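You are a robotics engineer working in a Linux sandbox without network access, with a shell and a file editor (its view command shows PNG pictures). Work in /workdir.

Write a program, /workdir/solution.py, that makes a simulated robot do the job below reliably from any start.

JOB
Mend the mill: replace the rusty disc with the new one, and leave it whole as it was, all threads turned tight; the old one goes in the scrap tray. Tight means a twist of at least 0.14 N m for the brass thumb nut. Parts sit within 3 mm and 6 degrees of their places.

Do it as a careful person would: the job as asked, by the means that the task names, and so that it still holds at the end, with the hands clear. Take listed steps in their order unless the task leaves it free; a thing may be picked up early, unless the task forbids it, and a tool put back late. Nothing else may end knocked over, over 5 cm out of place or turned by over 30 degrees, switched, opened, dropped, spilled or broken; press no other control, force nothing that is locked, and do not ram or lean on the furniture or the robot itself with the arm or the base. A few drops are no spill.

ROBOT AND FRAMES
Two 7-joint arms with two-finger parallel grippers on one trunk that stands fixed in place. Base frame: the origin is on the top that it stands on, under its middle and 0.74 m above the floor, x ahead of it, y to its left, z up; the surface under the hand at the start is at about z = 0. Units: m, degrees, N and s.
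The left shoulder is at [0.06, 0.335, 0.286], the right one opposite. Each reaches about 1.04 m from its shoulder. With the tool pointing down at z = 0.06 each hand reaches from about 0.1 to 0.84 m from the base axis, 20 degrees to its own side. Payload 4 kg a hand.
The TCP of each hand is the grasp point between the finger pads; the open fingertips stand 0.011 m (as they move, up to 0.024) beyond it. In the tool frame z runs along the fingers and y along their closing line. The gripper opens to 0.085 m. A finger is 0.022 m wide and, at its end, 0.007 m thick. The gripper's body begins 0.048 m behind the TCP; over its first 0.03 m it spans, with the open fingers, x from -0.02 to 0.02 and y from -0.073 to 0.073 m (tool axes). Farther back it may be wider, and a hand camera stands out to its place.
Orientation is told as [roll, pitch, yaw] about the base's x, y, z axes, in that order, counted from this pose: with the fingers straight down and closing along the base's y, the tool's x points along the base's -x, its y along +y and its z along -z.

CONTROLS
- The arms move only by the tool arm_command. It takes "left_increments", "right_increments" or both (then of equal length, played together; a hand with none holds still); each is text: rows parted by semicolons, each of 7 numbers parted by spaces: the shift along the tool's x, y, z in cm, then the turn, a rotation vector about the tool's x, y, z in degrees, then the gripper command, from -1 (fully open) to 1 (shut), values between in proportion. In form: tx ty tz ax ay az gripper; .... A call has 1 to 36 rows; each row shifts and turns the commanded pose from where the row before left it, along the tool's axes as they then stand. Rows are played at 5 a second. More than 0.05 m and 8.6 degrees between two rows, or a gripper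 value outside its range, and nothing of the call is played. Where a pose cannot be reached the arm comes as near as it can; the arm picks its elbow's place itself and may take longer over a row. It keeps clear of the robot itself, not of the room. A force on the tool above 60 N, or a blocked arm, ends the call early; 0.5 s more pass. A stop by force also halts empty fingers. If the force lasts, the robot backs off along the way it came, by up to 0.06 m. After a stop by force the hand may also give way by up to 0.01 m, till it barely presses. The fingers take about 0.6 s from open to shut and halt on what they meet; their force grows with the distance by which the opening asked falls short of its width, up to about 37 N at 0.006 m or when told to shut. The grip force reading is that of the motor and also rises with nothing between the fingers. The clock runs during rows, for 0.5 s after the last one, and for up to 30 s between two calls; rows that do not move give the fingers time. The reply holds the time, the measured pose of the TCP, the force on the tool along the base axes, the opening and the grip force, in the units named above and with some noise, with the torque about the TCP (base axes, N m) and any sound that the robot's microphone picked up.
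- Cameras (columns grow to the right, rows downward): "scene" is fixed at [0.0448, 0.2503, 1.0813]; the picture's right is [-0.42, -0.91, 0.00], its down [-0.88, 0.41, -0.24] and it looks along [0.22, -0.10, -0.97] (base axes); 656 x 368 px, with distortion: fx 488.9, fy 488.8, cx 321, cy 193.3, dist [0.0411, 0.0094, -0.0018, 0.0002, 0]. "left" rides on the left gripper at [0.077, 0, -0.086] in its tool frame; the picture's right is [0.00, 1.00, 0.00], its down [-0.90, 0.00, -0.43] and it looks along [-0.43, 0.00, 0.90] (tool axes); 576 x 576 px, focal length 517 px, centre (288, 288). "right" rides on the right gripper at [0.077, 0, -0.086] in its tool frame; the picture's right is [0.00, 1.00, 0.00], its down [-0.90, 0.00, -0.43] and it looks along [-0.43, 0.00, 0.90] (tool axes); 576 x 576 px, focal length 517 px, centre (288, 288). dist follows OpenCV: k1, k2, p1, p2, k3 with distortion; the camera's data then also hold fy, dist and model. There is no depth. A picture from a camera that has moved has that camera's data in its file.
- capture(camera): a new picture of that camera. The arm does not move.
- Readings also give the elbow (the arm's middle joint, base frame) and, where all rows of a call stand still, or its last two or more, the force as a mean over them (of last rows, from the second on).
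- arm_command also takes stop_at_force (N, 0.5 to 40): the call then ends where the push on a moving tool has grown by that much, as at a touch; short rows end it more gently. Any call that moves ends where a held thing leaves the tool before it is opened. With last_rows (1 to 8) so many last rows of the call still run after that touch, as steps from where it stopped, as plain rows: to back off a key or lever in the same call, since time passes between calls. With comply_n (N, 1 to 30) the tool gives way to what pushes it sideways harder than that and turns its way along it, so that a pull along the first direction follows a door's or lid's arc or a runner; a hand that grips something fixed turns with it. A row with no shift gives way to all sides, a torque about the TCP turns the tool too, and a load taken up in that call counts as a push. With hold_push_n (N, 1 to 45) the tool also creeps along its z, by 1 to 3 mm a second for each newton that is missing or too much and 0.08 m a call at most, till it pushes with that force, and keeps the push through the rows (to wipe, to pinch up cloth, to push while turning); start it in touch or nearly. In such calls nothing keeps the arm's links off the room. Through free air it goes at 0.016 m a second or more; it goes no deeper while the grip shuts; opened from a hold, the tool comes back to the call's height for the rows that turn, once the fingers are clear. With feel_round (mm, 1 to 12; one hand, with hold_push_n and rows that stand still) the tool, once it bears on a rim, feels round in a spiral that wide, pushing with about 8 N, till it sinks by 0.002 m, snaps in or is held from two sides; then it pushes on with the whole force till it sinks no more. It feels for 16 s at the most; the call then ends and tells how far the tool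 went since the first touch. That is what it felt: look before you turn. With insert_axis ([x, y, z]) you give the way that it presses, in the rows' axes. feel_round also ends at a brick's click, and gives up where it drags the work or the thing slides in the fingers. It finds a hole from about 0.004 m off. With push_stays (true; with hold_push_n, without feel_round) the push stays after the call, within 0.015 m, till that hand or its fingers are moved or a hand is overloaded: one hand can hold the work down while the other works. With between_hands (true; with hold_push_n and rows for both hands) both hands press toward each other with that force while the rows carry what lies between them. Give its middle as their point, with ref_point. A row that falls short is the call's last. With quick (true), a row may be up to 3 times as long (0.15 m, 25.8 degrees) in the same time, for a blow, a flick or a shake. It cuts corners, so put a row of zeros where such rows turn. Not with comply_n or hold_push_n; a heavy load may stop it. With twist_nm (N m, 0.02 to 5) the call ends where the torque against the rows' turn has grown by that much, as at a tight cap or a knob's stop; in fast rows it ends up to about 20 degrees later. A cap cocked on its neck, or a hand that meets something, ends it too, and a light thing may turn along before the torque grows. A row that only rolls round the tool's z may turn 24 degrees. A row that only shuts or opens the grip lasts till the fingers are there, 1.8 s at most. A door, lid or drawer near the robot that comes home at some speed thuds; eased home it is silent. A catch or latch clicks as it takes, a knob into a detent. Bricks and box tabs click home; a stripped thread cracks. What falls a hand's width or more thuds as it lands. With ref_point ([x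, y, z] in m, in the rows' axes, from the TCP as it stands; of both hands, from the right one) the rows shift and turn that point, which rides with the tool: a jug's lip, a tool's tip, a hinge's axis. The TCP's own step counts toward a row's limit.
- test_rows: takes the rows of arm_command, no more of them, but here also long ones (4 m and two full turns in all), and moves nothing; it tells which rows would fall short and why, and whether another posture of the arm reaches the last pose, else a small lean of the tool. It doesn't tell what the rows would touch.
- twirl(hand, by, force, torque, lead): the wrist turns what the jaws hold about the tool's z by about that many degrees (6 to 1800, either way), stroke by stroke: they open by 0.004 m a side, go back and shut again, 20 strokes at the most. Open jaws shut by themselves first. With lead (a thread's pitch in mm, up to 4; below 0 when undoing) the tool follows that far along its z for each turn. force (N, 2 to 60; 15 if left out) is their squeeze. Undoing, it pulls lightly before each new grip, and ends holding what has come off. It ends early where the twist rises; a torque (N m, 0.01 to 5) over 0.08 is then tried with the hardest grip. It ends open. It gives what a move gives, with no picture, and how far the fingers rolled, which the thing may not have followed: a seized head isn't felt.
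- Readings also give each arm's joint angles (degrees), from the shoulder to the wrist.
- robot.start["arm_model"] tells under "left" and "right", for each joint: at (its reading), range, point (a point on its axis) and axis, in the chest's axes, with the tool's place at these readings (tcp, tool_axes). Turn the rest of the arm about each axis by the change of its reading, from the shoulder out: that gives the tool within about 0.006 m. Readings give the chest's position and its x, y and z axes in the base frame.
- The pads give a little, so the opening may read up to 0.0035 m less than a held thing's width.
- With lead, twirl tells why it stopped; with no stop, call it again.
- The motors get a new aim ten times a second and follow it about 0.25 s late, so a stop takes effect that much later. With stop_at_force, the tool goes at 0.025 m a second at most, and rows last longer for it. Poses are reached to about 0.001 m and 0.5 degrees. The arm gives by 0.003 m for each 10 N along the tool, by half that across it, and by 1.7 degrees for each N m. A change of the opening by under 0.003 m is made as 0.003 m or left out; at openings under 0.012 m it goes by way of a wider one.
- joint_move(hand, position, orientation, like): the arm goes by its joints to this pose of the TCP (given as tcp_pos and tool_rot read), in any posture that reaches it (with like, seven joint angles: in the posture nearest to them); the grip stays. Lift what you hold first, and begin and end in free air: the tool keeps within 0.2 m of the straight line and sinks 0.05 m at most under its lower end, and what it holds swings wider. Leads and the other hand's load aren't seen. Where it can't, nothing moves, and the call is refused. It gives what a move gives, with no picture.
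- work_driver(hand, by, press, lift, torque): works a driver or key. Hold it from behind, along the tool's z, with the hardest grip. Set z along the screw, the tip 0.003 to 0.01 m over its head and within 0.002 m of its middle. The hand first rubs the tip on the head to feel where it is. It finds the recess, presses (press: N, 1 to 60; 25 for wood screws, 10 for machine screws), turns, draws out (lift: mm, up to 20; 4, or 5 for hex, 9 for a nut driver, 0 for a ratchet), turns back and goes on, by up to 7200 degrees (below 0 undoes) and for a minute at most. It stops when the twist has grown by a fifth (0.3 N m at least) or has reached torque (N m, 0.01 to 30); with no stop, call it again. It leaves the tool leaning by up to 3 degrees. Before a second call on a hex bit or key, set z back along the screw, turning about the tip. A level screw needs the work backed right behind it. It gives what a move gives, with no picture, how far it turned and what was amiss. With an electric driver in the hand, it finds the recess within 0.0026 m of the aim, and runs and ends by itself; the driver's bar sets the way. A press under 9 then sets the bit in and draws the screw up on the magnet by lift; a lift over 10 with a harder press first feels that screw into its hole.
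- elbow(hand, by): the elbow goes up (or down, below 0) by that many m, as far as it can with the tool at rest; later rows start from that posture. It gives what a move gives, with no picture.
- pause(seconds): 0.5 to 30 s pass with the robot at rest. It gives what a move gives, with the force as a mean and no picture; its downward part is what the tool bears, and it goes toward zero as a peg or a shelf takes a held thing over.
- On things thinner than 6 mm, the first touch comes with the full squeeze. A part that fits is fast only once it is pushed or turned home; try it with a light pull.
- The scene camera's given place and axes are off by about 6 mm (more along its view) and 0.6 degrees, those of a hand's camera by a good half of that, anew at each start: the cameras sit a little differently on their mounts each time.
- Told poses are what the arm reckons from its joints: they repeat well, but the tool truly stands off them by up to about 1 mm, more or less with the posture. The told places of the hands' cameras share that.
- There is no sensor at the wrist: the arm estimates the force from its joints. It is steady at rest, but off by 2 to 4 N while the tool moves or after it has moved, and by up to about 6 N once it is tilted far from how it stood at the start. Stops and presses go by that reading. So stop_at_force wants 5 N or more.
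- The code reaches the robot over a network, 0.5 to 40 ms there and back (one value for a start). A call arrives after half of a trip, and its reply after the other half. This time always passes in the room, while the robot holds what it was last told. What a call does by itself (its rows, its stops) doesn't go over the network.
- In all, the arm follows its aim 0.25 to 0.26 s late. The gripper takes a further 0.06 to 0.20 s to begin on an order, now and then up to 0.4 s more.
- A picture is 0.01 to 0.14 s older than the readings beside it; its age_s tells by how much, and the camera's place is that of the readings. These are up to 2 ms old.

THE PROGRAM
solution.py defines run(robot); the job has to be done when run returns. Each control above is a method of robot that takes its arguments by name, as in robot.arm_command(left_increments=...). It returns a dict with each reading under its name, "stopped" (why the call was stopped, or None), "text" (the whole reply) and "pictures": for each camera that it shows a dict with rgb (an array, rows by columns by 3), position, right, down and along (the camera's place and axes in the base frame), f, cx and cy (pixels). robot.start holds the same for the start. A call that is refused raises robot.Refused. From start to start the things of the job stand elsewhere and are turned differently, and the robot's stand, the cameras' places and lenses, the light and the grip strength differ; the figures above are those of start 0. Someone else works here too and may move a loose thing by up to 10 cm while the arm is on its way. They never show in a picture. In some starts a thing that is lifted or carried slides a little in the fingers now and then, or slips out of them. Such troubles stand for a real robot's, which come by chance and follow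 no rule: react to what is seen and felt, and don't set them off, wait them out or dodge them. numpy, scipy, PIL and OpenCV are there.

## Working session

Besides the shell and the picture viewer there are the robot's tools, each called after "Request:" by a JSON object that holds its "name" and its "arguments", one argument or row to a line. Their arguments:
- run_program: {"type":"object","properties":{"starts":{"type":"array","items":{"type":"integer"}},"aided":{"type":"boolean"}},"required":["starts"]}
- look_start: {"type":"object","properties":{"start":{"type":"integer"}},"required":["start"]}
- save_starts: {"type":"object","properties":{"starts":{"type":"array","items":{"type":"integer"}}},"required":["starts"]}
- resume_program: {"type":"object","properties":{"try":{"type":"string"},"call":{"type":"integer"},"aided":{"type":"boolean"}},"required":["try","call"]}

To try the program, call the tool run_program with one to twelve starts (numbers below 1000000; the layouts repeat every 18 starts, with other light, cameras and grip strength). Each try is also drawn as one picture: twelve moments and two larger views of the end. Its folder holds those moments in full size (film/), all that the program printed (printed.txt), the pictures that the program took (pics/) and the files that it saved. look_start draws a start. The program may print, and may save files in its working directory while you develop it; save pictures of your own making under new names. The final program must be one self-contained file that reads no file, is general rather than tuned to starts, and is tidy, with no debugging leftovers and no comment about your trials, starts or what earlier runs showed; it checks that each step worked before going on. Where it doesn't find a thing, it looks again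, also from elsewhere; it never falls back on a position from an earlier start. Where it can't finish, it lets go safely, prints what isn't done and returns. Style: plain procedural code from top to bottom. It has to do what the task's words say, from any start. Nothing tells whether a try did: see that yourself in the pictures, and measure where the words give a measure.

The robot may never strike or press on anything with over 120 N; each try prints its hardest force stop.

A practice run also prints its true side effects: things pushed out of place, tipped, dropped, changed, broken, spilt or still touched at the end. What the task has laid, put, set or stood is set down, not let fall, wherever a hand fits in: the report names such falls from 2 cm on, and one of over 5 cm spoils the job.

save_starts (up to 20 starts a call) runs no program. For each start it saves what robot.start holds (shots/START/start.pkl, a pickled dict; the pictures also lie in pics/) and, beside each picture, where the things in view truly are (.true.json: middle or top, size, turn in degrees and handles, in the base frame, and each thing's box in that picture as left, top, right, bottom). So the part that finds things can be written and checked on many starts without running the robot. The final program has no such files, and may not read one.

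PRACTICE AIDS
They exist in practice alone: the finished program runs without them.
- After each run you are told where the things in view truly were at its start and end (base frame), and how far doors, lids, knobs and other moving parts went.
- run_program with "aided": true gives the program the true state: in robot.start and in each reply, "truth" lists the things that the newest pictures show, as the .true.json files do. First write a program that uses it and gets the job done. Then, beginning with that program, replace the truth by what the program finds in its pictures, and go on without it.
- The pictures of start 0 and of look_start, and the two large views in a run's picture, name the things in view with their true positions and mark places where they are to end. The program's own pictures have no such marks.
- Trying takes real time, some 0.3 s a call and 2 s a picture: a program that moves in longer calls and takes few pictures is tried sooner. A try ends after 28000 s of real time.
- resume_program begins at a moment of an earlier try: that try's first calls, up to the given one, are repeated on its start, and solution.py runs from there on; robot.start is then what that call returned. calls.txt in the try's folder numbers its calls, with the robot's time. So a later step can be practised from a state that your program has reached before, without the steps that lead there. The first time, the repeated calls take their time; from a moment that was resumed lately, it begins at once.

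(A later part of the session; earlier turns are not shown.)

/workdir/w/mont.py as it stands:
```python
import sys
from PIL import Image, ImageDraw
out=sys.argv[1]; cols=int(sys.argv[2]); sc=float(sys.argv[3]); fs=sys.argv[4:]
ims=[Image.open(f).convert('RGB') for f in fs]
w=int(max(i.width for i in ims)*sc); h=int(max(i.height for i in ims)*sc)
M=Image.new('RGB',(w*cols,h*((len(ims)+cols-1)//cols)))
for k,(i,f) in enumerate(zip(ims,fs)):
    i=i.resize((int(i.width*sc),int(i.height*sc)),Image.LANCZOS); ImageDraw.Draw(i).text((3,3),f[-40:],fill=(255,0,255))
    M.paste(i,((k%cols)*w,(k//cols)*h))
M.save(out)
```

```bash
cd /workdir; cat w/s1.py
```

```text
"""Mend the food mill: swap its rusty disc for the new one and screw it together again.

Poses are 4 x 4 matrices in the base frame. A part's own frame has its origin at the
foot of its bore and z up the bore; the crank's x points to its knob.
"""
import cv2
import numpy as np
from scipy.spatial import cKDTree
from scipy.spatial.transform import Rotation

MM = 0.001
_, LEFT, UP = np.eye(3)
RANDOM = np.random.default_rng(0)
TABLE_GRID = np.dstack(np.meshgrid(np.arange(-0.1, 1.1, 0.01), np.arange(-0.7, 0.8, 0.01), [0.0]))

# What is known so far: the robot, its last reply and where the things are.
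STATE = {}


class Trouble(Exception):
    """A step did not work out, but can be tried again."""


class Stuck(Exception):
    """The job cannot be finished."""


# ---------------------------------------------------------------- poses

def pose_of(position=(0, 0, 0), turn=(0, 0, 0)):
    """Pose (or stack of poses) from a position and a rotation vector in degrees."""
    position, turn = np.broadcast_arrays(np.asarray(position, float), np.asarray(turn, float))
    pose = np.zeros(position.shape[:-1] + (4, 4))
    pose[..., :3, :3] = Rotation.from_rotvec(turn.reshape(-1, 3), degrees=True).as_matrix().reshape(
        pose[..., :3, :3].shape)
    pose[..., :3, 3] = position
    pose[..., 3, 3] = 1
    return pose


def standing(place, z=0.0, yaw=0.0):
    return pose_of([place[0], place[1], z], [0, 0, yaw])


def nudged(pose, shift=(0, 0, 0), turn=(0, 0, 0)):
    """The pose shifted along, and turned about, the base axes through its own origin."""
    change = pose_of(shift, turn)
    result = change @ pose
    result[..., :3, 3] = pose[..., :3, 3] + change[..., :3, 3]
    return result


def outward(pose, points):
    return points @ np.swapaxes(pose[..., :3, :3], -1, -2) + pose[..., None, :3, 3]


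def inward(pose, points):
    return (points - pose[..., None, :3, 3]) @ pose[..., :3, :3]


def heading(vector):
    return np.degrees(np.arctan2(vector[..., 1], vector[..., 0]))


def towards(angle):
    return np.array([np.cos(np.radians(angle)), np.sin(np.radians(angle)), 0.0])


def wrapped(angle, middle=0.0):
    return middle + (angle - middle + 180) % 360 - 180


def tilt_of(pose):
    return np.degrees(np.arccos(np.clip(pose[..., 2, 2], -1, 1)))


def apart(a, b):
    """Level distance between two poses."""
    return np.linalg.norm(a[:2, 3] - b[:2, 3])


# ---------------------------------------------------------------- shapes, in mm
# An edge point is a row: place, direction, radius. With a radius it stands for the side
# of a round rod, wherever the camera sees that side.

def ring(z, radius, count, x=0.0):
    a = np.linspace(0, 2 * np.pi, count, endpoint=False)
    return np.column_stack([x + radius * np.cos(a), radius * np.sin(a), z + 0 * a,
                            -np.sin(a), np.cos(a), 0 * a, 0 * a])


def path(corners, count, radius=0.0):
    corners = np.array(corners, float)
    return np.array([[*(a + t * (b - a)), *((b - a) / np.linalg.norm(b - a)), r]
                     for a, b in zip(corners, corners[1:])
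                     for t in np.linspace(0.12, 0.88, count) for r in sorted({-radius, radius})])


def oblong(z, x, y, count):
    return path([(x, y, z), (-x, y, z), (-x, -y, z), (x, -y, z), (x, y, z)], count)


def upright_rod(low, high, radius, count, x=0.0):
    return path([(x, 0, low), (x, 0, high)], count, radius)


def shape(grain, edges, colours, solids=(), bulk=()):
    """grain: the coarsest useful resolution. solids: upright cylinders (x, low, high, radius)."""
    skin = [ring(z, r, int(r) + 8, x) for x, low, high, r in solids
            for z in np.linspace(low, high, int(high - low) // 6 + 2)]
    return {'grain': grain * MM,
            'edges': np.vstack(edges) * [MM, MM, MM, 1, 1, 1, MM],
            'colours': {name: np.vstack(rows)[:, :3] * MM for name, rows in colours.items()},
            'solids': np.array(solids).reshape(-1, 4) * MM,
            'skin': np.vstack([*skin, *bulk, *edges])[:, :3] * MM}


def disc_shape(colour):
    return shape(6, [ring(2.7, 52.5, 60), ring(0, 52.5, 16), ring(50, 7.55, 20), ring(50, 4.65, 16),
                     ring(0, 4.65, 8), upright_rod(5, 48, 8.8, 5)],
                 {colour: [ring(2, 47, 12), ring(2, 26, 6), upright_rod(10, 50, 0, 3)]},
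                 [(0, 0, 2.7, 52.5), (0, 2.7, 50, 8.8)], [ring(2.7, r, r) for r in (20, 31, 42)])


BLADE = np.array([[*(49.46 * towards(a)[:2]), z]
                  for a, z in zip(np.linspace(100, 260, 7), np.linspace(4.1, 22.4, 7))])
ARM = [(13, 0, 29.3), (43, 0, 29.3), (62.3, 0, 52)]
HANDLE = [(-106, 0, 97), (-176, 0, 97)]
SHAPES = {
    'mill': shape(6, [ring(105.1, 91.2, 80), ring(104.1, 84, 80)], {'steel': [ring(104.6, 87, 24)]},
                  bulk=[ring(z, r, 70) for z, r in ((53, 55), (63, 62), (73, 68), (83, 74), (93, 79))]
                  + [ring(z, 3, 4) for z in range(58, 119, 5)] + [ring(97, 12, 8, -170)]
                  + [path(HANDLE, 8) + [0, y, 8, 0, 0, 0, 0] for y in (-9, 9)]
                  + [ring(z, 100, 40) for z in (5, 25)]),
    'handle': shape(4, [path([(-x, 0, 97), (-x - 12, 0, 97)], 4, r)
                        for x, r in ((93, 3.6), (117, 10.6), (129, 11), (141, 11.3), (153, 11.7))],
                    {'brown': [path(HANDLE, 6)]}),
    'nut': shape(2.5, [ring(18, 14.9, 40), ring(18, 4.2, 16), ring(4.6, 14.9, 28), ring(0, 8.8, 24),
                       ring(0, 4.4, 16), upright_rod(4.6, 18, 15, 3)],
                 {'brass': [ring(17, 11, 8), ring(5, 11, 8)]}, [(0, 4.6, 18, 14.9), (0, 0, 4.6, 8.8)]),
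    'crank': shape(5, [path(BLADE, 8), *[path([c * [0.35, 0.35, 1], c], 8) for c in BLADE[::6]],
                       ring(52, 12.7, 28), ring(52, 4.9, 18), ring(0, 12.7, 12), upright_rod(22, 50, 13, 4),
                       path(ARM, 4, 3), ring(86.2, 8, 14, 62.3), ring(77, 12, 14, 62.3),
                       upright_rod(66, 77, 12, 2, 62.3)],
                   {'red': [ring(66, 7, 4, 62.3), ring(79, 7, 4, 62.3)],
                    'steel': [BLADE * [0.8, 0.8, 1], np.array([[0, 0, 25], [0, 0, 45]])]},
                   [(0, 0, 52, 12.7), (62.3, 66, 77, 12), (62.3, 56, 86.2, 8)],
                   [path(BLADE * [k, k, 1], 3) for k in (0.5, 0.75)]),
    'old disc': disc_shape('rust'),
    'new disc': disc_shape('steel'),
    'rest': shape(5, [oblong(10.2, 55, 50, 14), ring(60, 7, 16), upright_rod(15, 58, 8, 4)],
                  {'wood': [oblong(10, 46, 41, 4)]}, [(0, 10, 60, 7)], [oblong(10, 30, 28, 6)]),
    'tray': shape(7, [oblong(21, 80, 80, 14)], {'blue': [oblong(10, 70, 70, 5)]},
                  bulk=[oblong(22, 76, 76, 20), oblong(4, 25, 25, 3)]),
}

# Colours as ranges of log(red / green) and log(blue / green), counted from the table's.
COLOURS = {'brass': ((-0.3, -3.0), (0.3, -0.15)), 'red': ((0.5, 0.1), (3.0, 0.7)),
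           'rust': ((0.15, -0.15), (0.55, 0.4)), 'steel': ((-0.3, 0.25), (-0.05, 0.62)),
           'wood': ((0.025, 0.05), (0.12, 0.17)), 'blue': ((-0.8, 0.72), (-0.33, 1.3)),
           'brown': ((0.03, 0.08), (0.35, 0.42))}


def fingertip(opening):
    """How far the fingertips stand beyond the TCP."""
    return np.interp(opening, [0.04, 0.06, 0.085], [0.0237, 0.0205, 0.011])


def hand_boxes(opening):
    """The hand as boxes (low corner, high corner) in the tool frame: pads, fingers, body, camera."""
    y, z = opening / 2, fingertip(opening)
    finger = np.array([[(-0.011, y, z - 0.04), (0.011, y + 0.008, z)],
                       [(-0.014, y + 0.004, z - 0.06), (0.014, y + 0.02, z - 0.019)],
                       [(-0.02, y, -0.078), (0.02, min(y + 0.04, 0.073), z - 0.045)]])
    boxes = [np.sort(box * [1, side, 1], axis=0) for box in finger for side in (1, -1)]
    return np.array(boxes + [[(-0.04, -0.055, -0.3), (0.04, 0.055, -0.078)],
                             [(0.04, -0.025, -0.13), (0.105, 0.025, -0.07)]])


def box_corners(boxes):
    return np.stack([boxes[:, [i, j, k], [0, 1, 2]] for i in (0, 1) for j in (0, 1) for k in (0, 1)], 1)


# ---------------------------------------------------------------- pictures

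def make_view(camera, picture):
    """A picture made ready for measuring: undistorted, with its colours and the fingers masked."""
    rgb, f = np.ascontiguousarray(picture['rgb']), picture['f']
    lens = np.array([[f, 0, picture['cx']], [0, f, picture['cy']], [0, 0, 1.0]])
    if picture.get('dist') is not None:
        true_lens = lens.copy()
        true_lens[1, 1] = picture.get('fy', f)
        rgb = cv2.undistort(rgb, true_lens, np.array(picture['dist'], float), None, lens)
    told = pose_of(picture['position'])
    told[:3, :3] = Rotation.from_matrix(
        np.column_stack([picture['right'], picture['down'], picture['along']])).as_matrix()
    view = {'camera': camera, 'told': told, 'f': f, 'middle': lens[:2, 2] - 0.5, 'maps': {},
            'image': cv2.GaussianBlur(rgb.astype(np.float32), (0, 0), 0.7),
            'free': np.pad(np.ones(np.subtract(rgb.shape[:2], 6), np.float32), 3)}

    logs = np.log(cv2.GaussianBlur(view['image'], (0, 0), 0.8) + 4)
    tint = logs[..., [0, 2]] - logs[..., [1]]
    table = cv2.inRange(tint, (0.0, -0.6), (0.3, -0.3)) > 0
    if table.mean() > 0.2 or (table.any() and camera not in STATE['table tint']):
        STATE['table tint'][camera] = np.median(tint[table], axis=0)
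    view['tint'] = (tint - STATE['table tint'].get(camera, (0.15, -0.44))).astype(np.float32)
    # Brass in a glare looks pale, as its red and green are clipped.
    green, blue = view['image'][..., 1], view['image'][..., 2]
    view['tint'][(green > 235) & (blue < green - 12)] = (0, -1)

    if camera != 'scene':
        for corners in box_corners(hand_boxes(opening_of(camera))[:6]):
            blank_out(view, outward(tool_pose(camera), corners))
    return view


def blank_out(view, points):
    """Marks the part of the picture that a body with these points covers as unusable."""
    hull = cv2.convexHull(np.int32(project(view, points)))
    cv2.fillConvexPoly(view['free'], hull, 0)
    cv2.polylines(view['free'], [hull], True, 0, 5)


def camera_pose(view):
    return view['told'] @ STATE['mount'][view['camera']]


def project(view, points):
    seen = inward(camera_pose(view), points)
    return seen[..., :2] / np.maximum(seen[..., 2:], 0.01) * view['f'] + view['middle']


def sample(image, pixels):
    """Values of an image at an array (rows, columns, 2) of pixels."""
    return cv2.remap(image, pixels.astype(np.float32), None, cv2.INTER_LINEAR)


def hidden(points, eye, solids):
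    """Which points lie behind one of the solids; points and eye are in the solids' frame."""
    sight = eye - points
    rise = np.where(abs(sight[..., 2]) < 1e-9, 1e-9, sight[..., 2])
    run = (sight[..., :2] ** 2).sum(-1) + 1e-12
    covered = np.zeros(points.shape[:-1], bool)
    for x, low, high, radius in solids:
        a, b = (low + 0.4 * MM - points[..., 2]) / rise, (high - 0.4 * MM - points[..., 2]) / rise
        first, last = np.maximum(np.minimum(a, b), 0), np.minimum(np.maximum(a, b), 1)
        offset = points[..., :2] - [x, 0]
        nearest = np.clip(-(offset * sight[..., :2]).sum(-1) / run, first, last)
        miss = ((offset + nearest[..., None] * sight[..., :2]) ** 2).sum(-1)
        covered |= (first < last) & (miss < (radius - 0.4 * MM) ** 2)
    return covered


def outline(view, name, poses):
    """A thing's edge points at each pose: places, pixels, normals, and which of them show."""
    edges = SHAPES[name]['edges']
    eye = inward(poses, camera_pose(view)[None, :3, 3])
    along, radius = edges[:, 3:6], edges[:, 6:]
    out = eye - edges[:, :3]
    out -= (out * along).sum(-1, keepdims=True) * along
    distance = np.linalg.norm(out, axis=-1, keepdims=True) + 1e-9
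    near = np.minimum(abs(radius) / distance, 1)
    local = edges[:, :3] + (radius * np.sqrt(1 - near ** 2) * np.cross(along, out)
                            + abs(radius) * near * out) / distance
    points = outward(poses, local)
    pixels = project(view, points)
    step = project(view, outward(poses, local + 0.1 * MM * along)) - pixels
    normals = step[..., ::-1] * [1, -1] / (np.linalg.norm(step, axis=-1, keepdims=True) + 1e-9)
    facing = (near[..., 0] < 0.7) & ~hidden(local, eye, SHAPES[name]['solids'])
    return points, pixels, normals, facing & (sample(view['free'], pixels) > 0.9), facing


def coarse_maps(view, name, shrink):
    """A smaller picture's edge directions (as doubled angles) and its masks of a thing's colours."""
    if (name, shrink) not in view['maps']:
        def small(image):
            return cv2.resize(image, None, fx=1 / shrink, fy=1 / shrink, interpolation=cv2.INTER_AREA)
        masks = {colour: small(view['free'] * (cv2.inRange(view['tint'], *COLOURS[colour]) > 0))
                 for colour in SHAPES[name]['colours']}
        layers = np.dstack([small(view['image']), *(40 * mask for mask in masks.values())])
        dx, dy = (cv2.Sobel(layers, -1, *order) / 8 for order in ((1, 0), (0, 1)))
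        size = np.sqrt((dx ** 2 + dy ** 2).sum(-1, keepdims=True)) + 1e-6
        angles = np.dstack([(dx ** 2 - dy ** 2).sum(-1), (2 * dx * dy).sum(-1)]) / (size * (size + 4))
        view['maps'][name, shrink] = cv2.GaussianBlur(angles, (0, 0), 0.6), masks
    return view['maps'][name, shrink]


def colour_match(view, name, poses, shrink=1):
    """How much of a thing, at each pose, shows its own colours; what is not in view counts a third."""
    shares = []
    for colour, mask in coarse_maps(view, name, shrink)[1].items():
        pixels = project(view, outward(poses, SHAPES[name]['colours'][colour]))
        unseen = 1 - sample(view['free'], pixels)
        shares.append((sample(mask, (pixels + 0.5) / shrink - 0.5) + unseen / 3).mean(-1))
    return np.mean(shares, axis=0)


def likeness(views, name, poses, grain):
    """How well each pose explains the views, judged at a resolution of `grain` metres."""
    total = np.zeros(len(poses))
    for view in views:
        distance = np.median(np.linalg.norm(poses[:, :3, 3] - camera_pose(view)[:3, 3], axis=1))
        shrink = 2 ** int(np.clip(np.round(np.log2(0.7 * grain * view['f'] / distance)), 0, 4))
        for start in range(0, len(poses), 1000):
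            some = poses[start:start + 1000]
            _, pixels, n, shown, facing = outline(view, name, some)
            angles = sample(coarse_maps(view, name, shrink)[0], (pixels + 0.5) / shrink - 0.5)
            agree = angles[..., 0] * (n[..., 0] ** 2 - n[..., 1] ** 2) + 2 * angles[..., 1] * n.prod(-1)
            total[start:start + 1000] += ((agree * shown).sum(1) / facing.sum(1).clip(20)
                                          + 0.5 * colour_match(view, name, some, shrink))
    return total / len(views)


def edge_offsets(view, pixels, normals, reach):
    """For each point the way along its normal to the best edge within reach, and whether there is one."""
    steps = np.arange(-reach - 1, reach + 1.1, 0.5)
    line = pixels[:, None] + steps[:, None] * normals[:, None]
    aside = normals[:, None, ::-1] * [1, -1]
    strips = [sample(view['image'], line + k * aside) for k in (-1, 0, 1)]
    profile = np.mean(strips, axis=0)
    across = np.linalg.norm(profile[:, 2:] - profile[:, :-2], axis=2)
    lengthwise = np.linalg.norm(strips[2] - strips[0], axis=2)[:, 2:-2] / 2
    before, here, after = across[:, :-2], across[:, 1:-1], across[:, 2:]
    peaks = (here >= before) & (here > after) & (here > 2.5) & (here > 2 * lengthwise)
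    merit = peaks * np.minimum(here, 20) * np.exp(-(steps[2:-2] / reach) ** 2)
    best = np.arange(len(pixels)), merit.argmax(1)
    fine = (before - after)[best] / np.minimum((before - 2 * here + after)[best], -1e-6) / 4
    return steps[2:-2][best[1]] + fine.clip(-0.25, 0.25), merit[best] > 0


def edge_equations(view, name, pose, reach):
    """Weighted equations that move a thing's edge points onto the edges seen, and how many fit."""
    points, pixels, normals, shown, _ = (a[0] for a in outline(view, name, pose[None]))
    offsets, found = edge_offsets(view, pixels, normals, reach)
    use = shown & found
    pull = np.column_stack([((project(view, points + 1e-5 * axis) - pixels) * normals).sum(1) / 1e-5
                            for axis in np.eye(3)])
    weight = use / np.sqrt(1 + (4 * offsets / reach) ** 2) / max(1.5, reach)
    return points, pull * weight[:, None], offsets * weight, (use & (abs(offsets) < 0.9)).sum(), shown.sum()


def by_pose(points, pull, origin):
    """The equations' coefficients for a shift (m) and a turn (degrees) about the origin."""
    return np.hstack([pull, np.radians(np.cross(points - origin, pull))])


def refine(views, name, pose, slack, reaches=(6, 4, 3, 2, 1.5)):
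    """Fits a pose to the edges. slack: how far each of its six freedoms may be off (m, degrees).

    Returns the pose and the share of the thing's visible edge points that lie on edges.
    """
    slack, moved = np.array(slack, float), np.zeros(6)
    for reach in (*reaches, reaches[-1]):
        parts = [edge_equations(view, name, pose, reach) for view in views]
        rows = np.vstack([by_pose(p[0], p[1], pose[:3, 3]) for p in parts]) * slack
        step = np.linalg.solve(rows.T @ rows + np.eye(6), rows.T @ np.hstack([p[2] for p in parts]) - moved)
        moved += step
        pose = nudged(pose, *np.split(step * slack, 2))
    return pose, sum(p[3] for p in parts) / max(sum(p[4] for p in parts), 30)


def best_of(fits):
    return max(fits, key=lambda fit: fit[1])


def search(views, name, poses, slack):
    """The best fit that can be grown from the given trial poses, and its quality (0 to 1)."""
    grain = SHAPES[name]['grain']
    match = np.concatenate([np.mean([colour_match(view, name, some) for view in views], axis=0)
                            for some in np.array_split(poses, len(poses) // 20000 + 1)])
    order = np.argsort(-match)[:30000]
    poses = poses[order[match[order] > 0.36]]
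    if not len(poses):
        return None, 0.0
    swing = np.degrees(1 / np.linalg.norm(SHAPES[name]['skin'], axis=1).max())
    for size in grain * np.array([1, 1, 0.7, 0.5, 0.35, 0.25]):
        best = poses[np.argsort(-likeness(views, name, poses, size))[:40]]
        spread = np.minimum(size * np.repeat([0.5, 0.7 * swing], 3), slack)
        jitter = RANDOM.normal(size=(20, len(best), 6)) * spread
        jitter[0] = 0
        poses = nudged(best, jitter[..., :3], jitter[..., 3:]).reshape(-1, 4, 4)
    pose, quality = best_of(refine(views, name, pose, slack) for pose in best[:40:8])
    coloured = np.mean([colour_match(view, name, pose[None]) for view in views]) > 0.36
    return pose, quality * coloured


def calibrate(views, trials):
    """Finds how a hand's camera truly sits from views of the mill's rim at different wrist rolls.

    trials are trial poses of the mill. Tells whether the views agree in the end.
    """
    camera = views[0]['camera']
    seen = [search([view], 'mill', trials, [0.005, 0.005, 0.005, 0, 0, 0])[0] for view in views]
    if any(pose is None for pose in seen):
        return False
    rows = np.vstack([np.hstack([np.eye(3, 2), -view['told'][:3, :3]]) for view in views])
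    first = np.linalg.lstsq(rows, np.hstack([pose[:3, 3] for pose in seen]), rcond=None)[0]
    mill, STATE['mount'][camera] = standing(first), pose_of(first[2:])

    slack = np.array([0.01, 0.01, 0.004, 0.004, 0.005, 0.4, 0.4, 0.4])
    moved = np.zeros(8)
    for reach in (7, 5, 3, 2, 2, 1.5, 1.5):
        rows, wanted, good, shown = [], [], 0, 0
        for view in views:
            points, pull, offsets, fitting, count = edge_equations(view, 'mill', mill, reach)
            own = camera_pose(view)
            rows.append(np.hstack([pull[:, :2], -by_pose(inward(own, points), pull @ own[:3, :3], 0)]))
            wanted.append(offsets)
            good, shown = good + fitting, shown + count
        rows = np.vstack(rows) * slack
        step = np.linalg.solve(rows.T @ rows + np.eye(8), rows.T @ np.hstack(wanted) - moved)
        moved += step
        step *= slack
        mill = nudged(mill, [*step[:2], 0])
        STATE['mount'][camera] = STATE['mount'][camera] @ pose_of(step[2:5], step[5:])
    agreed = good > 0.65 * max(shown, 100)
    if not agreed:
        STATE['mount'][camera] = np.eye(4)
    return agreed
```

```bash
cd /workdir; cat w/dbg.py; echo -----; cat w/drop.py; echo ----; cat w/bd.sh; echo ----; cat w/j5.py; echo; cat w/show.py; cat w/pic.py; ls runs
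```

```text
# ======================= practice logging (not part of the solution)
import time as _time, traceback as _tb
_T = {}; _NAMES = {'food mill bowl': 'mill', 'new disc': 'new disc', 'mill crank': 'crank', 'brass thumb nut': 'nut', 'rusty disc': 'old disc', 'scrap tray': 'tray', 'crank rest': 'rest'}
_D = {'depth': 0, 'n': 0, 'robot': None}
import builtins as _b
def _fprint(*a, **k):
    with open('log.txt', 'a') as f: _b.print(*a, file=f)
def print(*a, **k):
    _fprint(*a); _b.print('%.0f' % STATE.get('reply', {}).get('t', 0), *a, flush=True)
def _f(p):
    if isinstance(p, np.ndarray) and p.shape == (4, 4): return '(%.1f %.1f %.1f y%.1f t%.1f)' % (*(p[:3, 3] * 1000), heading(p[:3, 0]), tilt_of(p))
    if isinstance(p, np.ndarray): return str(np.round(p, 3)) if p.size < 7 else 'arr%s' % (p.shape,)
    if isinstance(p, dict): return 'view'
    if isinstance(p, (list, tuple)): return '[' + ' '.join(_f(q) for q in p[:7]) + ']'
    if isinstance(p, (float, np.floating)): return '%.3g' % p
    return str(p)
def _log(*a): _fprint('%6.1f' % STATE.get('reply', {}).get('t', 0), '  ' * _D['depth'] + ' '.join(str(x) for x in a), flush=True)
def _tr(name):
    t = _T.get(name)
    return '' if not t else 'TRUE c(%.0f %.0f %.0f) y%s t%s z%s' % (*(np.array(t['centre']) * 1000), t['yaw'], t['tilt'], t['foot_top_z'])
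def _wrap(fn, enter=False, after=None):
    g = globals()[fn]
    def w(*a, **k):
        if enter: _log('>', fn, _f(a), k or '')
        _D['depth'] += enter; t0 = _time.process_time()
        try: r = g(*a, **k)
        finally: _D['depth'] -= enter
        dt = _time.process_time() - t0
        if not enter or r is not None: _log('<' if enter else '-', fn, '' if enter else _f(a), '=', _f(r), after(*a) if after else '', '%.1fs' % dt if dt > 1.5 else '')
        return r
    globals()[fn] = w
class _Robot:
    def __init__(s, r): s.r = r; s.start = r.start; s.Refused = r.Refused
    def __getattr__(s, n):
        def call(**k):
            if n == 'arm_command' and 'hook' in _D: _D['hook'](s.r, k)
            try: r = getattr(s.r, n)(**k); _D['n'] += 1
            except s.Refused as e: _log('REFUSED', n, str(e)[:200], _f([np.array(v) for v in k.values() if isinstance(v, list)])); raise
            for t in r.get('truth', []):
                if 'centre' in t and t['name'] in _NAMES: _T[_NAMES[t['name']]] = t
            if n == 'capture': _log('[%d] picture' % _D['n'], k['camera'])
            elif n == 'test_rows':
                if 'every row' not in r['text']: _log('[%d] test_rows' % _D['n'], r['text'][:300].replace('\n', ' | '))
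            else:
                h = k.get('hand') or [x for x in SIDE if x + '_increments' in k][0]
                ex = [l[:110] for l in r['text'].split('\n') if not l.startswith(('left_', 'right_', 'chest', 't:')) and 'joints allow' not in l and not (l.startswith(('hardest', 'stops so')) and l in _D.setdefault('said', set()) or _D.setdefault('said', set()).add(l)) and not l.startswith('truth')]
                _fprint('%6.1f' % r['t'], '  ' * _D['depth'] + '[%d]' % _D['n'], n[:5], h[0], len(k.get(h + '_increments', '').split(';')), {a: b for a, b in k.items() if 'incr' not in a and a not in ('hand', 'position', 'orientation', 'like')} or '', np.round(np.array(r[h + '_tcp_pos']) * 1000, 1).tolist(), r[h + '_tool_rot'], 'F', r[h + '_contact_force'], 'w', r[h + '_grip_width'], 'q', [int(q) for q in r[h + '_joint angles']], 'e', [int(1000 * q) for q in r[h + '_elbow']], ex or '', flush=True)
            return r
        return call
for _n in ('survey', 'bring', 'locate', 'examine', 'examine_mill', 'pick_up', 'unscrew', 'reach_for', 'set_down', 'tighten', 'withdraw', 'find_crank', 'plan_move', 'park', 'recover', 'glimpse'): _wrap(_n, True)
_wrap('find', after=lambda v, n, *a: _tr(n))
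_wrap('calibrate', after=lambda v, m: '%s %s' % (np.round(STATE['mount'][v[0]['camera']][:3, 3] * 1000, 2), np.round(Rotation.from_matrix(STATE['mount'][v[0]['camera']][:3, :3]).as_rotvec(degrees=True), 2)))
_refine, _search = refine, search
def refine(v, n, *a):
    r = _refine(v, n, *a); _D['q'] = _D.get('q', []) + ['%.2f' % r[1]]; return r
def search(v, n, *a):
    q = _D.get('q', []); r = _search(v, n, *a); _D['q'] = q + ['s%.2f' % r[1]]
    if n == 'handle': _log('handle', _f(r), _tr('mill'))
    return r
def _qs(): return 'q ' + ' '.join(_D.get('q', []))
for _n, _a in (('track', lambda v, n, *a: _f(STATE['at'][n]) + ' ' + _qs() + ' ' + _tr(n)), ('measure_load', lambda v, n: _f(STATE['at'][n]) + ' held' + _f(STATE['load']['held']) + ' ' + _qs() + ' ' + _tr(n))):
    def _mk(g):
        def w(*a):
            _D['q'] = []; return g(*a)
        return w
    globals()[_n] = _mk(globals()[_n]); _wrap(_n, after=_a)
_run = run
def run(robot):
    try: _run(_Robot(robot))
    except Exception: print(_tb.format_exc())
-----

# ======================= practice: provoked drops (not part of the solution)
_DROPS = DROPS_HERE
_set_down = set_down
def set_down(base):
    hand, name = STATE['load']['hand'], STATE['load']['name']
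    if 'rng' not in _D: _D['rng'] = np.random.default_rng(int(abs(STATE['robot'].start['pictures']['scene']['position'][0]) * 1e7) + SEED_HERE)
    rng = _D['rng']; key = name + '>' + base; chance, where = _DROPS.pop(key, (0, 0))
    if rng.random() < chance:
        where = rng.choice(where.split())
        level = safe_level(hand, STATE['aim'][hand][None])
        if where == 'lift':
            z0 = STATE['aim'][hand][2, 3]
            creep(hand, raised(STATE['aim'][hand], level - rng.uniform(0, 0.25) * (level - z0)))
        else:
            cross_over(hand, STATE['aim'][hand]); look(hand)
            poses, costs = easiest(hand, *places(name, base), np.linalg.inv(STATE['load']['held'])[None], obstacles(without=name))
            goal = poses[0] @ np.linalg.inv(STATE['load']['held']); make_room(hand, goal[:3, 3])
            path_ = route(hand, STATE['aim'][hand], goal); goal = raised(goal, safe_level(hand, path_))
            path_ = route(hand, raised(STATE['aim'][hand], goal[2, 3]), goal)
            cross_over(hand, path_[-1] if where == 'hover' else path_[rng.integers(2, 22)])
        print('PROVOKED', key, where, _f(STATE['at'][name]))
        set_jaws(hand, HOLDS[name][0] + 0.004); set_jaws(hand, HOLDS[name][0] - 0.01)
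        STATE['load'] = {}
        raise Trouble('provoked (still between the fingers)')
    return _set_down(base)
_recover = recover
def recover(name, trouble):
    _recover(name, trouble)
    if 'slipped' in str(trouble) or 'provoked' in str(trouble):
        STATE['robot'].capture(camera=STATE['working']); m = STATE['at']['mill']
        print('   now', name, _tr(name), 'mill', _f(m))
----
#!/bin/bash
# bd.sh "drops dict" seed
cd /workdir; sed -e "s/DROPS_HERE/$1/" -e "s/SEED_HERE/$2/" w/drop.py > /tmp/drop.py; w/build.sh w/dbg.py /tmp/drop.py
----

def run(robot):
    begin(robot); h='left'
    def tr(tag):
        r=robot.capture(camera='left'); y={t['name']:t for t in r['truth'] if 'yaw' in t}
        m,n=y['food mill bowl'],y['brass thumb nut']
        print(tag,'mill',m['yaw'],m['foot_top_z'],'nut',n['yaw'],n['foot_top_z'],'F',STATE['reply']['left_contact_force'],'z',STATE['reply']['left_tcp_pos'][2],'w',STATE['reply']['left_grip_width'],(STATE['reply']['stopped'] or '')[:30])
    def go(a,dz=0): move(h,nudged(p,[0,0,dz+a*PITCH/360],[0,0,a]),0.001); tr('turn %d %.4f'%(a,dz))
    p=STATE['aim'][h]
    if MODE==1:
        set_jaws(h,0.02); tr('grip')
        go(0,0.002)
        for a in (10,20,30,45): go(a,0.002)
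    else:
        move(h,nudged(p,turn=[0,0,90])); p=STATE['aim'][h]; set_jaws(h,0.02); tr('grip')
        for a in (-45,-90,-45,0,15,30,60): go(a)
    ok=move(h,nudged(STATE['aim'][h],[0,0,0.009]),0.001,stop_at_force=6); tr('lift')

import sys,re,glob
f=sys.argv[1]; a=float(sys.argv[2]) if len(sys.argv)>2 else 0; b=float(sys.argv[3]) if len(sys.argv)>3 else 1e9
mode=sys.argv[4] if len(sys.argv)>4 else 'a'
t=0
for l in open((glob.glob(f'/workdir/runs/{f}/**/log.txt',recursive=True)+[f'/workdir/runs/{f}/printed.txt'])[0]):
    m=re.match(r'\s*([\d.]+) ',l)
    if m: t=float(m.group(1))
    if not a<=t<=b: continue
    if 'picture' in l or ' handle ' in l: continue
    if mode=='s' and re.search(r'\[\d+\] (arm_c|elbow|joint)',l) and not re.search(r"\['",l): continue
    if mode=='s' and ('> locate' in l or 'elbow' in l or '> examine' in l or '< examine' in l or 'glimpse' in l): continue
    l=re.sub(r' +',' ',l).replace(', ',' ').replace("{'stop_at_force': ",'{f').replace('out of reach approached as far as the arm can','OOR').replace('arm_c ','')
    print(l.rstrip()[:230])
import sys,re,glob
# pic.py RUN t : file of the picture taken at time t
def pic(run,t):
    fs=sorted(f for f in glob.glob(f'/workdir/runs/{run}/pics/*.png') if not f.split('/')[-1].startswith('000'))
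    ts=[float(l.split()[0]) for l in open((glob.glob(f'/workdir/runs/{run}/**/log.txt',recursive=True)+[f'/workdir/runs/{run}/printed.txt'])[0]) if re.search(r'\] picture',l)]
    assert len(fs)==len(ts),(len(fs),len(ts))
    return [f for f,x in zip(fs,ts) if abs(x-t)<0.06]
if __name__=='__main__' and len(sys.argv)>2 and 'pic.py' in sys.argv[0]:
    for t in sys.argv[2:]: print(*pic(sys.argv[1],float(t)))
002_start0
003_start0
004_start0
005_start0
006_start0
007_start0
008_start0
009_start0
010_start0
011_start0
012_start0
013_start1
013_start10
013_start11
013_start12
013_start13
013_start2
013_start3
013_start5
013_start6
013_start7
013_start8
013_start9
014_start0
015_start0
016_start0
017_start0
018_start0
018_start1
018_start4
019_start0
019_start1
019_start4
020_start0
021_start4
022_start0
022_start11
022_start3
022_start7
023_start3
024_start3
025_start3
026_start3
027_start1
027_start10
027_start14
027_start4
028_start13
028_start2
028_start5
028_start6
028_start8
028_start9
029_start12
029_start15
029_start16
029_start17
030_start12
030_start15
030_start16
030_start17
031_start17
032_start17
033_start17
```

```bash
cd /workdir; for s in 12 15 16 17; do echo == $s; grep -E "PROVOKED|Trying|Stopped|now " runs/030_start$s/printed.txt | cut -c1-200 | uniq | head -30; done
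```

```text
== 12
252 PROVOKED nut>table way (357.0 99.0 172.0 y134.7 t0.9)
254 Trying again: the nut slipped out of the fingers.
255    now nut TRUE c(356 100 114) y-101.0 t11 z[0.101, 0.127] mill (303.9 164.6 0.0 y-64.3 t0.0)
384 PROVOKED crank>rest way (354.3 246.4 130.4 y-81.7 t2.4)
386 Trying again: the crank slipped out of the fingers.
387    now crank TRUE c(361 205 107) y-165.0 t90 z[0.029, 0.185] mill (303.5 164.4 0.0 y-66.5 t0.0)
457 Trying again: the rest is not where it was.
497 Trying again: the rest is not where it was.
502 Trying again: the left hand was held up on its way.
509 Trying again: the left hand was held up on its way.
512 Trying again: the left hand was held up on its way.
516 Trying again: the left hand was held up on its way.
519 Trying again: the left hand was held up on its way.
522 Trying again: the left hand was held up on its way.
526 Trying again: the left hand was held up on its way.
527 Stopped: the crank could not be put on the rest. Not done: crank to the rest, old disc to the tray, new disc to the mill, crank to the mill, nut to the mill, nut turned tight.
== 15
260 PROVOKED nut>table way (329.8 181.8 163.0 y110.6 t1.1)
262 Trying again: the nut slipped out of the fingers.
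263    now nut TRUE c(311 228 62) y-110.0 t180 z[0.053, 0.071] mill (349.4 218.5 0.0 y-104.9 t0.0)
314 Trying again: the fingers cannot get at the nut.
351 Trying again: the fingers cannot get at the nut.
389 Trying again: the fingers cannot get at the nut.
427 Trying again: the fingers cannot get at the nut.
464 Trying again: the fingers cannot get at the nut.
502 Trying again: the fingers cannot get at the nut.
540 Trying again: the fingers cannot get at the nut.
578 Trying again: the fingers cannot get at the nut.
616 Trying again: the fingers cannot get at the nut.
622 Stopped: the nut could not be put on the table. Not done: nut to the table, crank to the rest, old disc to the tray, new disc to the mill, crank to the mill, nut to the mill, nut turned tight.
== 16
246 PROVOKED nut>table way (316.4 130.9 164.8 y125.8 t2.0)
249 Trying again: the nut slipped out of the fingers.
250    now nut TRUE c(337 152 70) y-12.0 t122 z[0.047, 0.093] mill (354.7 171.7 0.0 y-76.3 t0.0)
282 Trying again: the fingers cannot get at the nut.
320 Trying again: the fingers cannot get at the nut.
356 Trying again: the fingers cannot get at the nut.
393 Trying again: the fingers cannot get at the nut.
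451 Trying again: the fingers cannot get at the nut.
488 Trying again: the fingers cannot get at the nut.
525 Trying again: the fingers cannot get at the nut.
582 Trying again: the fingers cannot get at the nut.
640 Trying again: the fingers cannot get at the nut.
646 Stopped: the nut could not be put on the table. Not done: nut to the table, crank to the rest, old disc to the tray, new disc to the mill, crank to the mill, nut to the mill, nut turned tight.
== 17
245 Trying again: the nut slipped out of the fingers.
246    now nut TRUE c(289 155 123) y-101.0 t0 z[0.114, 0.132] mill (289.8 154.3 0.0 y-128.4 t0.0)
408 PROVOKED crank>rest way (315.1 185.5 133.3 y36.3 t13.9)
410 Trying again: the crank slipped out of the fingers.
411    now crank TRUE c(362 246 30) y41.0 t51 z[-0.058, 0.118] mill (289.0 150.6 0.0 y-127.2 t0.0)
597 PROVOKED old disc>tray way (337.4 20.8 134.6 y-130.1 t0.2)
598 Trying again: the old disc slipped out of the fingers.
600    now old disc TRUE c(406 -84 23) y67.0 t133 z[-0.048, 0.093] mill (264.8 121.9 0.0 y-10.8 t0.0)
653 Trying again: the fingers cannot get at the old disc.
691 Trying again: the fingers cannot get at the old disc.
730 Trying again: the fingers cannot get at the old disc.
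768 Trying again: the fingers cannot get at the old disc.
807 Trying again: the fingers cannot get at the old disc.
845 Trying again: the fingers cannot get at the old disc.
884 Trying again: the fingers cannot get at the old disc.
922 Trying again: the fingers cannot get at the old disc.
960 Trying again: the fingers cannot get at the old disc.
966 Stopped: the old disc could not be put on the tray. Not done: old disc to the tray, new disc to the mill, crank to the mill, nut to the mill, nut turned tight.
```

```bash
cd /workdir; python3 w/show.py 030_start12 400 504 a | cut -c1-210 | tail -42; python3 w/show.py 030_start15 290 316 s | tail -8;  python3 w/show.py 030_start16 270 283 s | tail -8; python3 w/show.py 030_start17 640 654 s | tail -8
```

```text
 450.5 [198] joint l 1 [397.1 280.6 204.2] [-38.6 16.5 -111.7] F [1.2 -2.6 -2.2] w 0.0252 q [20 39 0 85 13 95 -98] e [310 243 612]
 453.8 [199] joint l 1 [400.6 365.7 204.1] [-41.9 -23.7 -126.1] F [0.6 -2.2 -1.3] w 0.0252 q [1 44 0 77 8 103 -46] e [357 328 584]
 457.0 [200] joint l 1 [378.4 448.6 204.4] [0.3 -53.0 -165.2] F [-0.3 -4.3 2.3] w 0.0252 q [-18 49 0 72 2 110 3] e [363 435 558]
 457.0 - measure_load [view crank] = None (369.5 446.2 154.1 y164.7 t0.0) held(34.6 -0.1 37.7 y-135.8 t127.0) q 0.79 TRUE c(357 449 198) y165.0 t0 z[0.155 0.242]
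 457.0 - track [view rest 0.45] = False (369.2 445.7 0.0 y89.9 t0.0) q 0.00 s0.00 TRUE c(370 445 30) y-90.0 t0 z[0.0 0.06]
 457.0 > recover [crank the rest is not where it was]
Trying again: the rest is not where it was.
 457.0 > locate [mill]
 457.0 > locate [rest]
 457.0 > examine [rest]
 460.5 [202] joint l 1 [371.1 446.4 182.5] [21.8 -15.4 140.0] F [1.5 -0.8 -1.5] w 0.0252 q [-20 31 -1 95 2 80 55] e [260 410 646]
 464.0 [203] joint l 1 [368.8 446.0 159.4] [-0.1 -0.1 91.1] F [0.7 -0.7 1.9] w 0.0252 q [-22 14 -1 120 0 44 108] e [157 375 692]
 464.0 - measure_load [view crank] = None (369.6 412.4 121.5 y46.9 t52.8) held(33.7 -0.1 37.8 y-135.8 t127.1) q 0.84 TRUE c(376 453 140) y47.0 t53 z[0.052 0.228]
 470.2 [205] joint l 1 [369.5 445.7 159.9] [0.0 0.1 -158.7] F [0.8 -1.1 0.3] w 0.0252 q [-18 14 2 120 -1 44 0] e [161 369 692]
 470.2 - measure_load [view crank] = None (400.9 457.9 122.0 y156.8 t53.1) held(33.6 0.1 38.0 y-135.6 t127.0) q 0.85 TRUE c(361 448 140) y157.0 t53 z[0.052 0.228]
 476.5 [207] joint l 1 [369.6 445.9 160.3] [0.3 0.1 -49.1] F [1.5 -1.5 -2.2] w 0.0252 q [-17 14 4 120 -1 44 -108] e [160 366 693]
 476.5 - measure_load [view crank] = None (347.3 471.6 122.3 y-93.2 t53.0) held(34.0 -0.3 38.1 y-135.7 t127.1) q 0.89 TRUE c(370 436 140) y-93.0 t53 z[0.052 0.228]
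 476.5 - find [[view view view] rest [0.369 0.446 0. ] 0.15] = [(368.8 445.9 0.0 y-90.1 t0.0) 0.75] TRUE c(370 445 30) y-90.0 t0 z[0.0 0.06]
 476.5 < examine = True
 476.5 > set_down [rest]
 477.8 [209] joint l 1 [369.2 445.8 159.8] [0.3 0.1 -49.1] F [0.7 -1.9 -2.6] w 0.0252 q [-17 14 4 120 -1 44 -108] e [160 366 693]
 477.8 - measure_load [view crank] = None (347.0 471.5 122.0 y-93.3 t53.0) held(33.9 -0.1 37.9 y-135.7 t127.1) q 0.87 TRUE c(370 435 140) y-93.0 t53 z[0.052 0.228]
 481.4 [211] joint l 1 [381.0 449.2 148.2] [-22.3 -14.5 -104.1] F [1.9 -3.0 -1.6] w 0.0252 q [-20 35 0 95 1 75 -54] e [285 417 630]
 484.9 [212] joint l 1 [378.5 448.8 137.2] [-0.2 -52.8 -164.3] F [0.9 -3.0 0.1] w 0.0252 q [-18 55 0 74 2 102 2] e [386 444 526]
 484.9 - measure_load [view crank] = None (369.6 446.4 87.1 y165.0 t0.4) held(34.3 0.0 37.6 y-135.6 t126.9) q 0.82 TRUE c(357 449 131) y165.0 t1 z[0.088 0.175]
 484.9 - track [view rest 0.45] = True (370.6 445.4 0.0 y-89.4 t0.0) q 0.52 s0.60 TRUE c(370 445 30) y-90.0 t0 z[0.0 0.06]
 486.9 [214] l 6 {f10} [379.4 447.9 114.8] [0.6 -52.9 -164.3] F [0.6 -2.1 1.9] w 0.0252 q [-18 57 0 74 1 100 2] e [394 449 513]
 491.5 [215] l 20 {f6} [379.6 447.9 64.1] [0.6 -52.9 -164.3] F [2.5 -4.1 2.0] w 0.0252 q [-18 62 0 74 1 95 2] e [411 454 481] ['stopped in row 20 (left hand): the force on the tool changed by as much as was ask
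 492.4 [216] l 1 [379.6 447.9 64.0] [0.6 -52.9 -164.3] F [2.6 -4.1 1.5] w 0.0416 q [-18 62 0 74 1 95 2] e [411 454 481]
 496.6 [217] l 18 {f10} [441.1 465.8 111.7] [0.6 -52.9 -164.4] F [1.0 -3.6 1.8] w 0.0416 q [-18 65 0 55 1 111 2] e [422 455 461]
 496.6 - track [view rest 0.45] = False (370.6 445.4 0.0 y-89.4 t0.0) q 0.40 s0.00 TRUE c(370 445 30) y-90.0 t0 z[0.0 0.06]
 496.6 > recover [crank the rest is not where it was]
Trying again: the rest is not where it was.
 499.9 [219] l 13 {f10} [472.7 475.7 139.0] [0.6 -50.0 -164.4] F [1.7 -3.9 2.6] w 0.0416 q [-19 65 -1 46 2 117 2] e [421 460 458]
 499.9 > locate [mill]
 499.9 > examine [mill]
 499.9 > examine_mill [left]
 501.0 [220] l 1 [472.7 475.7 139.0] [0.6 -50.0 -164.4] F [1.6 -4.0 2.5] w 0.0848 q [-19 65 -1 46 2 117 2] e [421 460 458]
 501.9 [221] l 18 {f10} [473.0 475.8 144.7] [0.7 -49.5 -164.5] F [1.9 -4.8 -0.2] w 0.0848 q [-19 65 -1 46 2 117 2] e [418 459 462] ['left hand OOR: row 2 (row 2: joint 6 at its end (1 is at the should']
 501.9 > recover [crank the left hand was held up on its way]
Trying again: the left hand was held up on its way.
 503.1 [222] l 1 [473.1 475.8 144.7] [0.7 -49.5 -164.5] F [1.9 -4.8 -0.2] w 0.0424 q [-19 65 -1 46 2 117 2] e [418 459 462]
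 295.1 - find [[view view view] nut [0.33 0.182 0.163] 0.15] = [(310.8 225.8 49.9 y-133.0 t8.6) 0.408] TRUE c(311 228 62) y-110.0 t180 z[0.053 0.071] 5.4s
 313.9 - find [[view view view] nut [0.311 0.226 0.05 ] 0.15] = [(311.7 228.4 48.4 y-103.1 t3.2) 0.46] TRUE c(311 228 62) y-110.0 t180 z[0.053 0.071] 5.1s
 313.9 > pick_up [nut table]
 313.9 > plan_move [nut table]
 313.9 > recover [nut the fingers cannot get at the nut]
Trying again: the fingers cannot get at the nut.
 282.5 - find [[view view view] nut [0.316 0.131 0.165] 0.15] = [(331.9 146.7 75.4 y135.3 t123.1) 0.656] TRUE c(337 152 70) y-12.0 t122 z[0.047 0.093] 5.5s
 282.5 > pick_up [nut table]
 282.5 > plan_move [nut table]
 282.5 > recover [nut the fingers cannot get at the nut]
Trying again: the fingers cannot get at the nut.
 653.0 - find [[view view view] old disc [ 0.419 -0.1 0.04 ] 0.15] = [(419.2 -99.0 39.4 y172.5 t133.0) 0.682] TRUE c(406 -84 23) y67.0 t133 z[-0.048 0.093] 3.5s
 653.0 > pick_up [old disc tray]
 653.0 > plan_move [old disc tray]
 653.0 > recover [old disc the fingers cannot get at the old disc]
Trying again: the fingers cannot get at the old disc.
```

```bash
cd /workdir; grep -n "picture" $(ls runs/030_start15/printed.txt runs/030_start15/*/log.txt runs/030_start15/log.txt 2>/dev/null | tail -1) | awk -F'[: ]+' '$2>280 && $2<316' | head; grep "picture" $(ls runs/030_start16/printed.txt runs/030_start16/log.txt 2>/dev/null | tail -1) | awk '$1>262 && $1<284'; cat w/off.py | head -40; ls runs/030_start15
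```

```text
"""offline harness"""
import sys,json,glob,time,os
sys.path.insert(0,'/workdir/w'); import vis
exec(open('/workdir/w/s1.py').read())
CUR={}
def opening_of(h): return CUR['w']
def tool_pose(h): return CUR['tool']
def reset():
    STATE['table tint']={}; STATE['mount']={c:np.eye(4) for c in ('scene','left','right')}
reset()
def V(f,w=0.085):
    c=vis.load(f); cam=f.replace('.png','').split('_')[-1]
    if cam!='scene':
        A=np.column_stack([c['right'],c['down'],c['along']]); M=np.array([[0,1,0],[-0.903,0,-0.4296],[-0.4296,0,0.903]]).T
        T=np.eye(4); T[:3,:3]=Rotation.from_matrix(A@M.T).as_matrix(); T[:3,3]=c['position']-T[:3,:3]@[0.077,0,-0.086]
        CUR.update(w=w,tool=T)
    v=make_view(cam,c); v['name']=f; v['tool']=CUR.get('tool'); return v
def overlay(v,things,mask=True):
    im=np.clip(v['image'],0,255).astype(np.uint8).copy()
    if mask: im[v['free']<0.5,2]=np.maximum(im[v['free']<0.5,2],110)
    for name,pose in things:
        if pose is None: continue
        _,px,n,shown,_=(a[0] for a in outline(v,name,pose[None])); o,f=edge_offsets(v,px,n,1.5)
        for u,g in zip(px[shown],(f&(abs(o)<0.9))[shown]): cv2.circle(im,(int(round(u[0])),int(round(u[1]))),1,(0,255,0) if g else (255,0,255),-1)
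    return im
def fmt(p): return 'None' if p is None else '(%.1f %.1f %.1f yaw %.1f tilt %.1f)'%(*(p[:3,3]*1000),heading(p[:3,0]),tilt_of(p))
def truth_of(s):
    T={}
    for c in ('scene','left','right'):
        for t in json.load(open(f'/workdir/shots/{s}/pics/000_{c}.true.json'))['things']:
            if 'centre' in t: T[t['name']]=t
    return T
calls.txt
film
film.png
log.txt
pics
printed.txt
solution.py
```

```bash
cd /workdir; grep -E "\] picture" runs/030_start15/log.txt | awk '$1>280 && $1<316'; grep -E "\] picture" runs/030_start16/log.txt | awk '$1>262 && $1<284'; grep -E "\] picture" runs/030_start17/log.txt | awk '$1>630 && $1<654'; grep calibrate runs/030_start1[567]/log.txt
```

```text
 282.6       [124] picture left
 288.8       [126] picture left
 295.1       [128] picture left
 301.4       [130] picture left
 307.7       [132] picture left
 313.9       [134] picture left
 267.4         [115] picture left
 270.0       [117] picture left
 276.2       [119] picture left
 282.5       [121] picture left
 630.9       [265] picture right
 637.1       [267] picture right
 640.5       [269] picture right
 646.8       [271] picture right
 653.0       [273] picture right
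runs/030_start15/log.txt:  66.1           - calibrate [[view view view view view view] arr(11200, 4, 4)] = True [-5.11 -0.99  0.03] [-0.21  0.19  0.1 ] 2.0s
runs/030_start16/log.txt:  41.8           - calibrate [[view view view view view view] arr(11200, 4, 4)] = True [-1.81  0.97 -1.09] [ 0.23 -0.17 -0.07] 2.3s
runs/030_start17/log.txt:  57.0           - calibrate [[view view view view view view] arr(11200, 4, 4)] = True [-2.09  0.64 -4.59] [-0.11 -0.11 -0.09] 2.1s
runs/030_start17/log.txt: 556.5         - calibrate [[view view view view view view] arr(11200, 4, 4)] = True [ 0.06 -0.24 -1.88] [-0.09 -0.11 -0.06] 
```

```bash
cd /workdir; python3 w/mont.py /tmp/m.png 3 0.75 $(python3 w/pic.py 030_start15 301.4 307.7 313.9) $(python3 w/pic.py 030_start16 270.0 276.2 282.5) $(python3 w/pic.py 030_start17 640.5 646.8 653.0)
```

```text
(no output)
```

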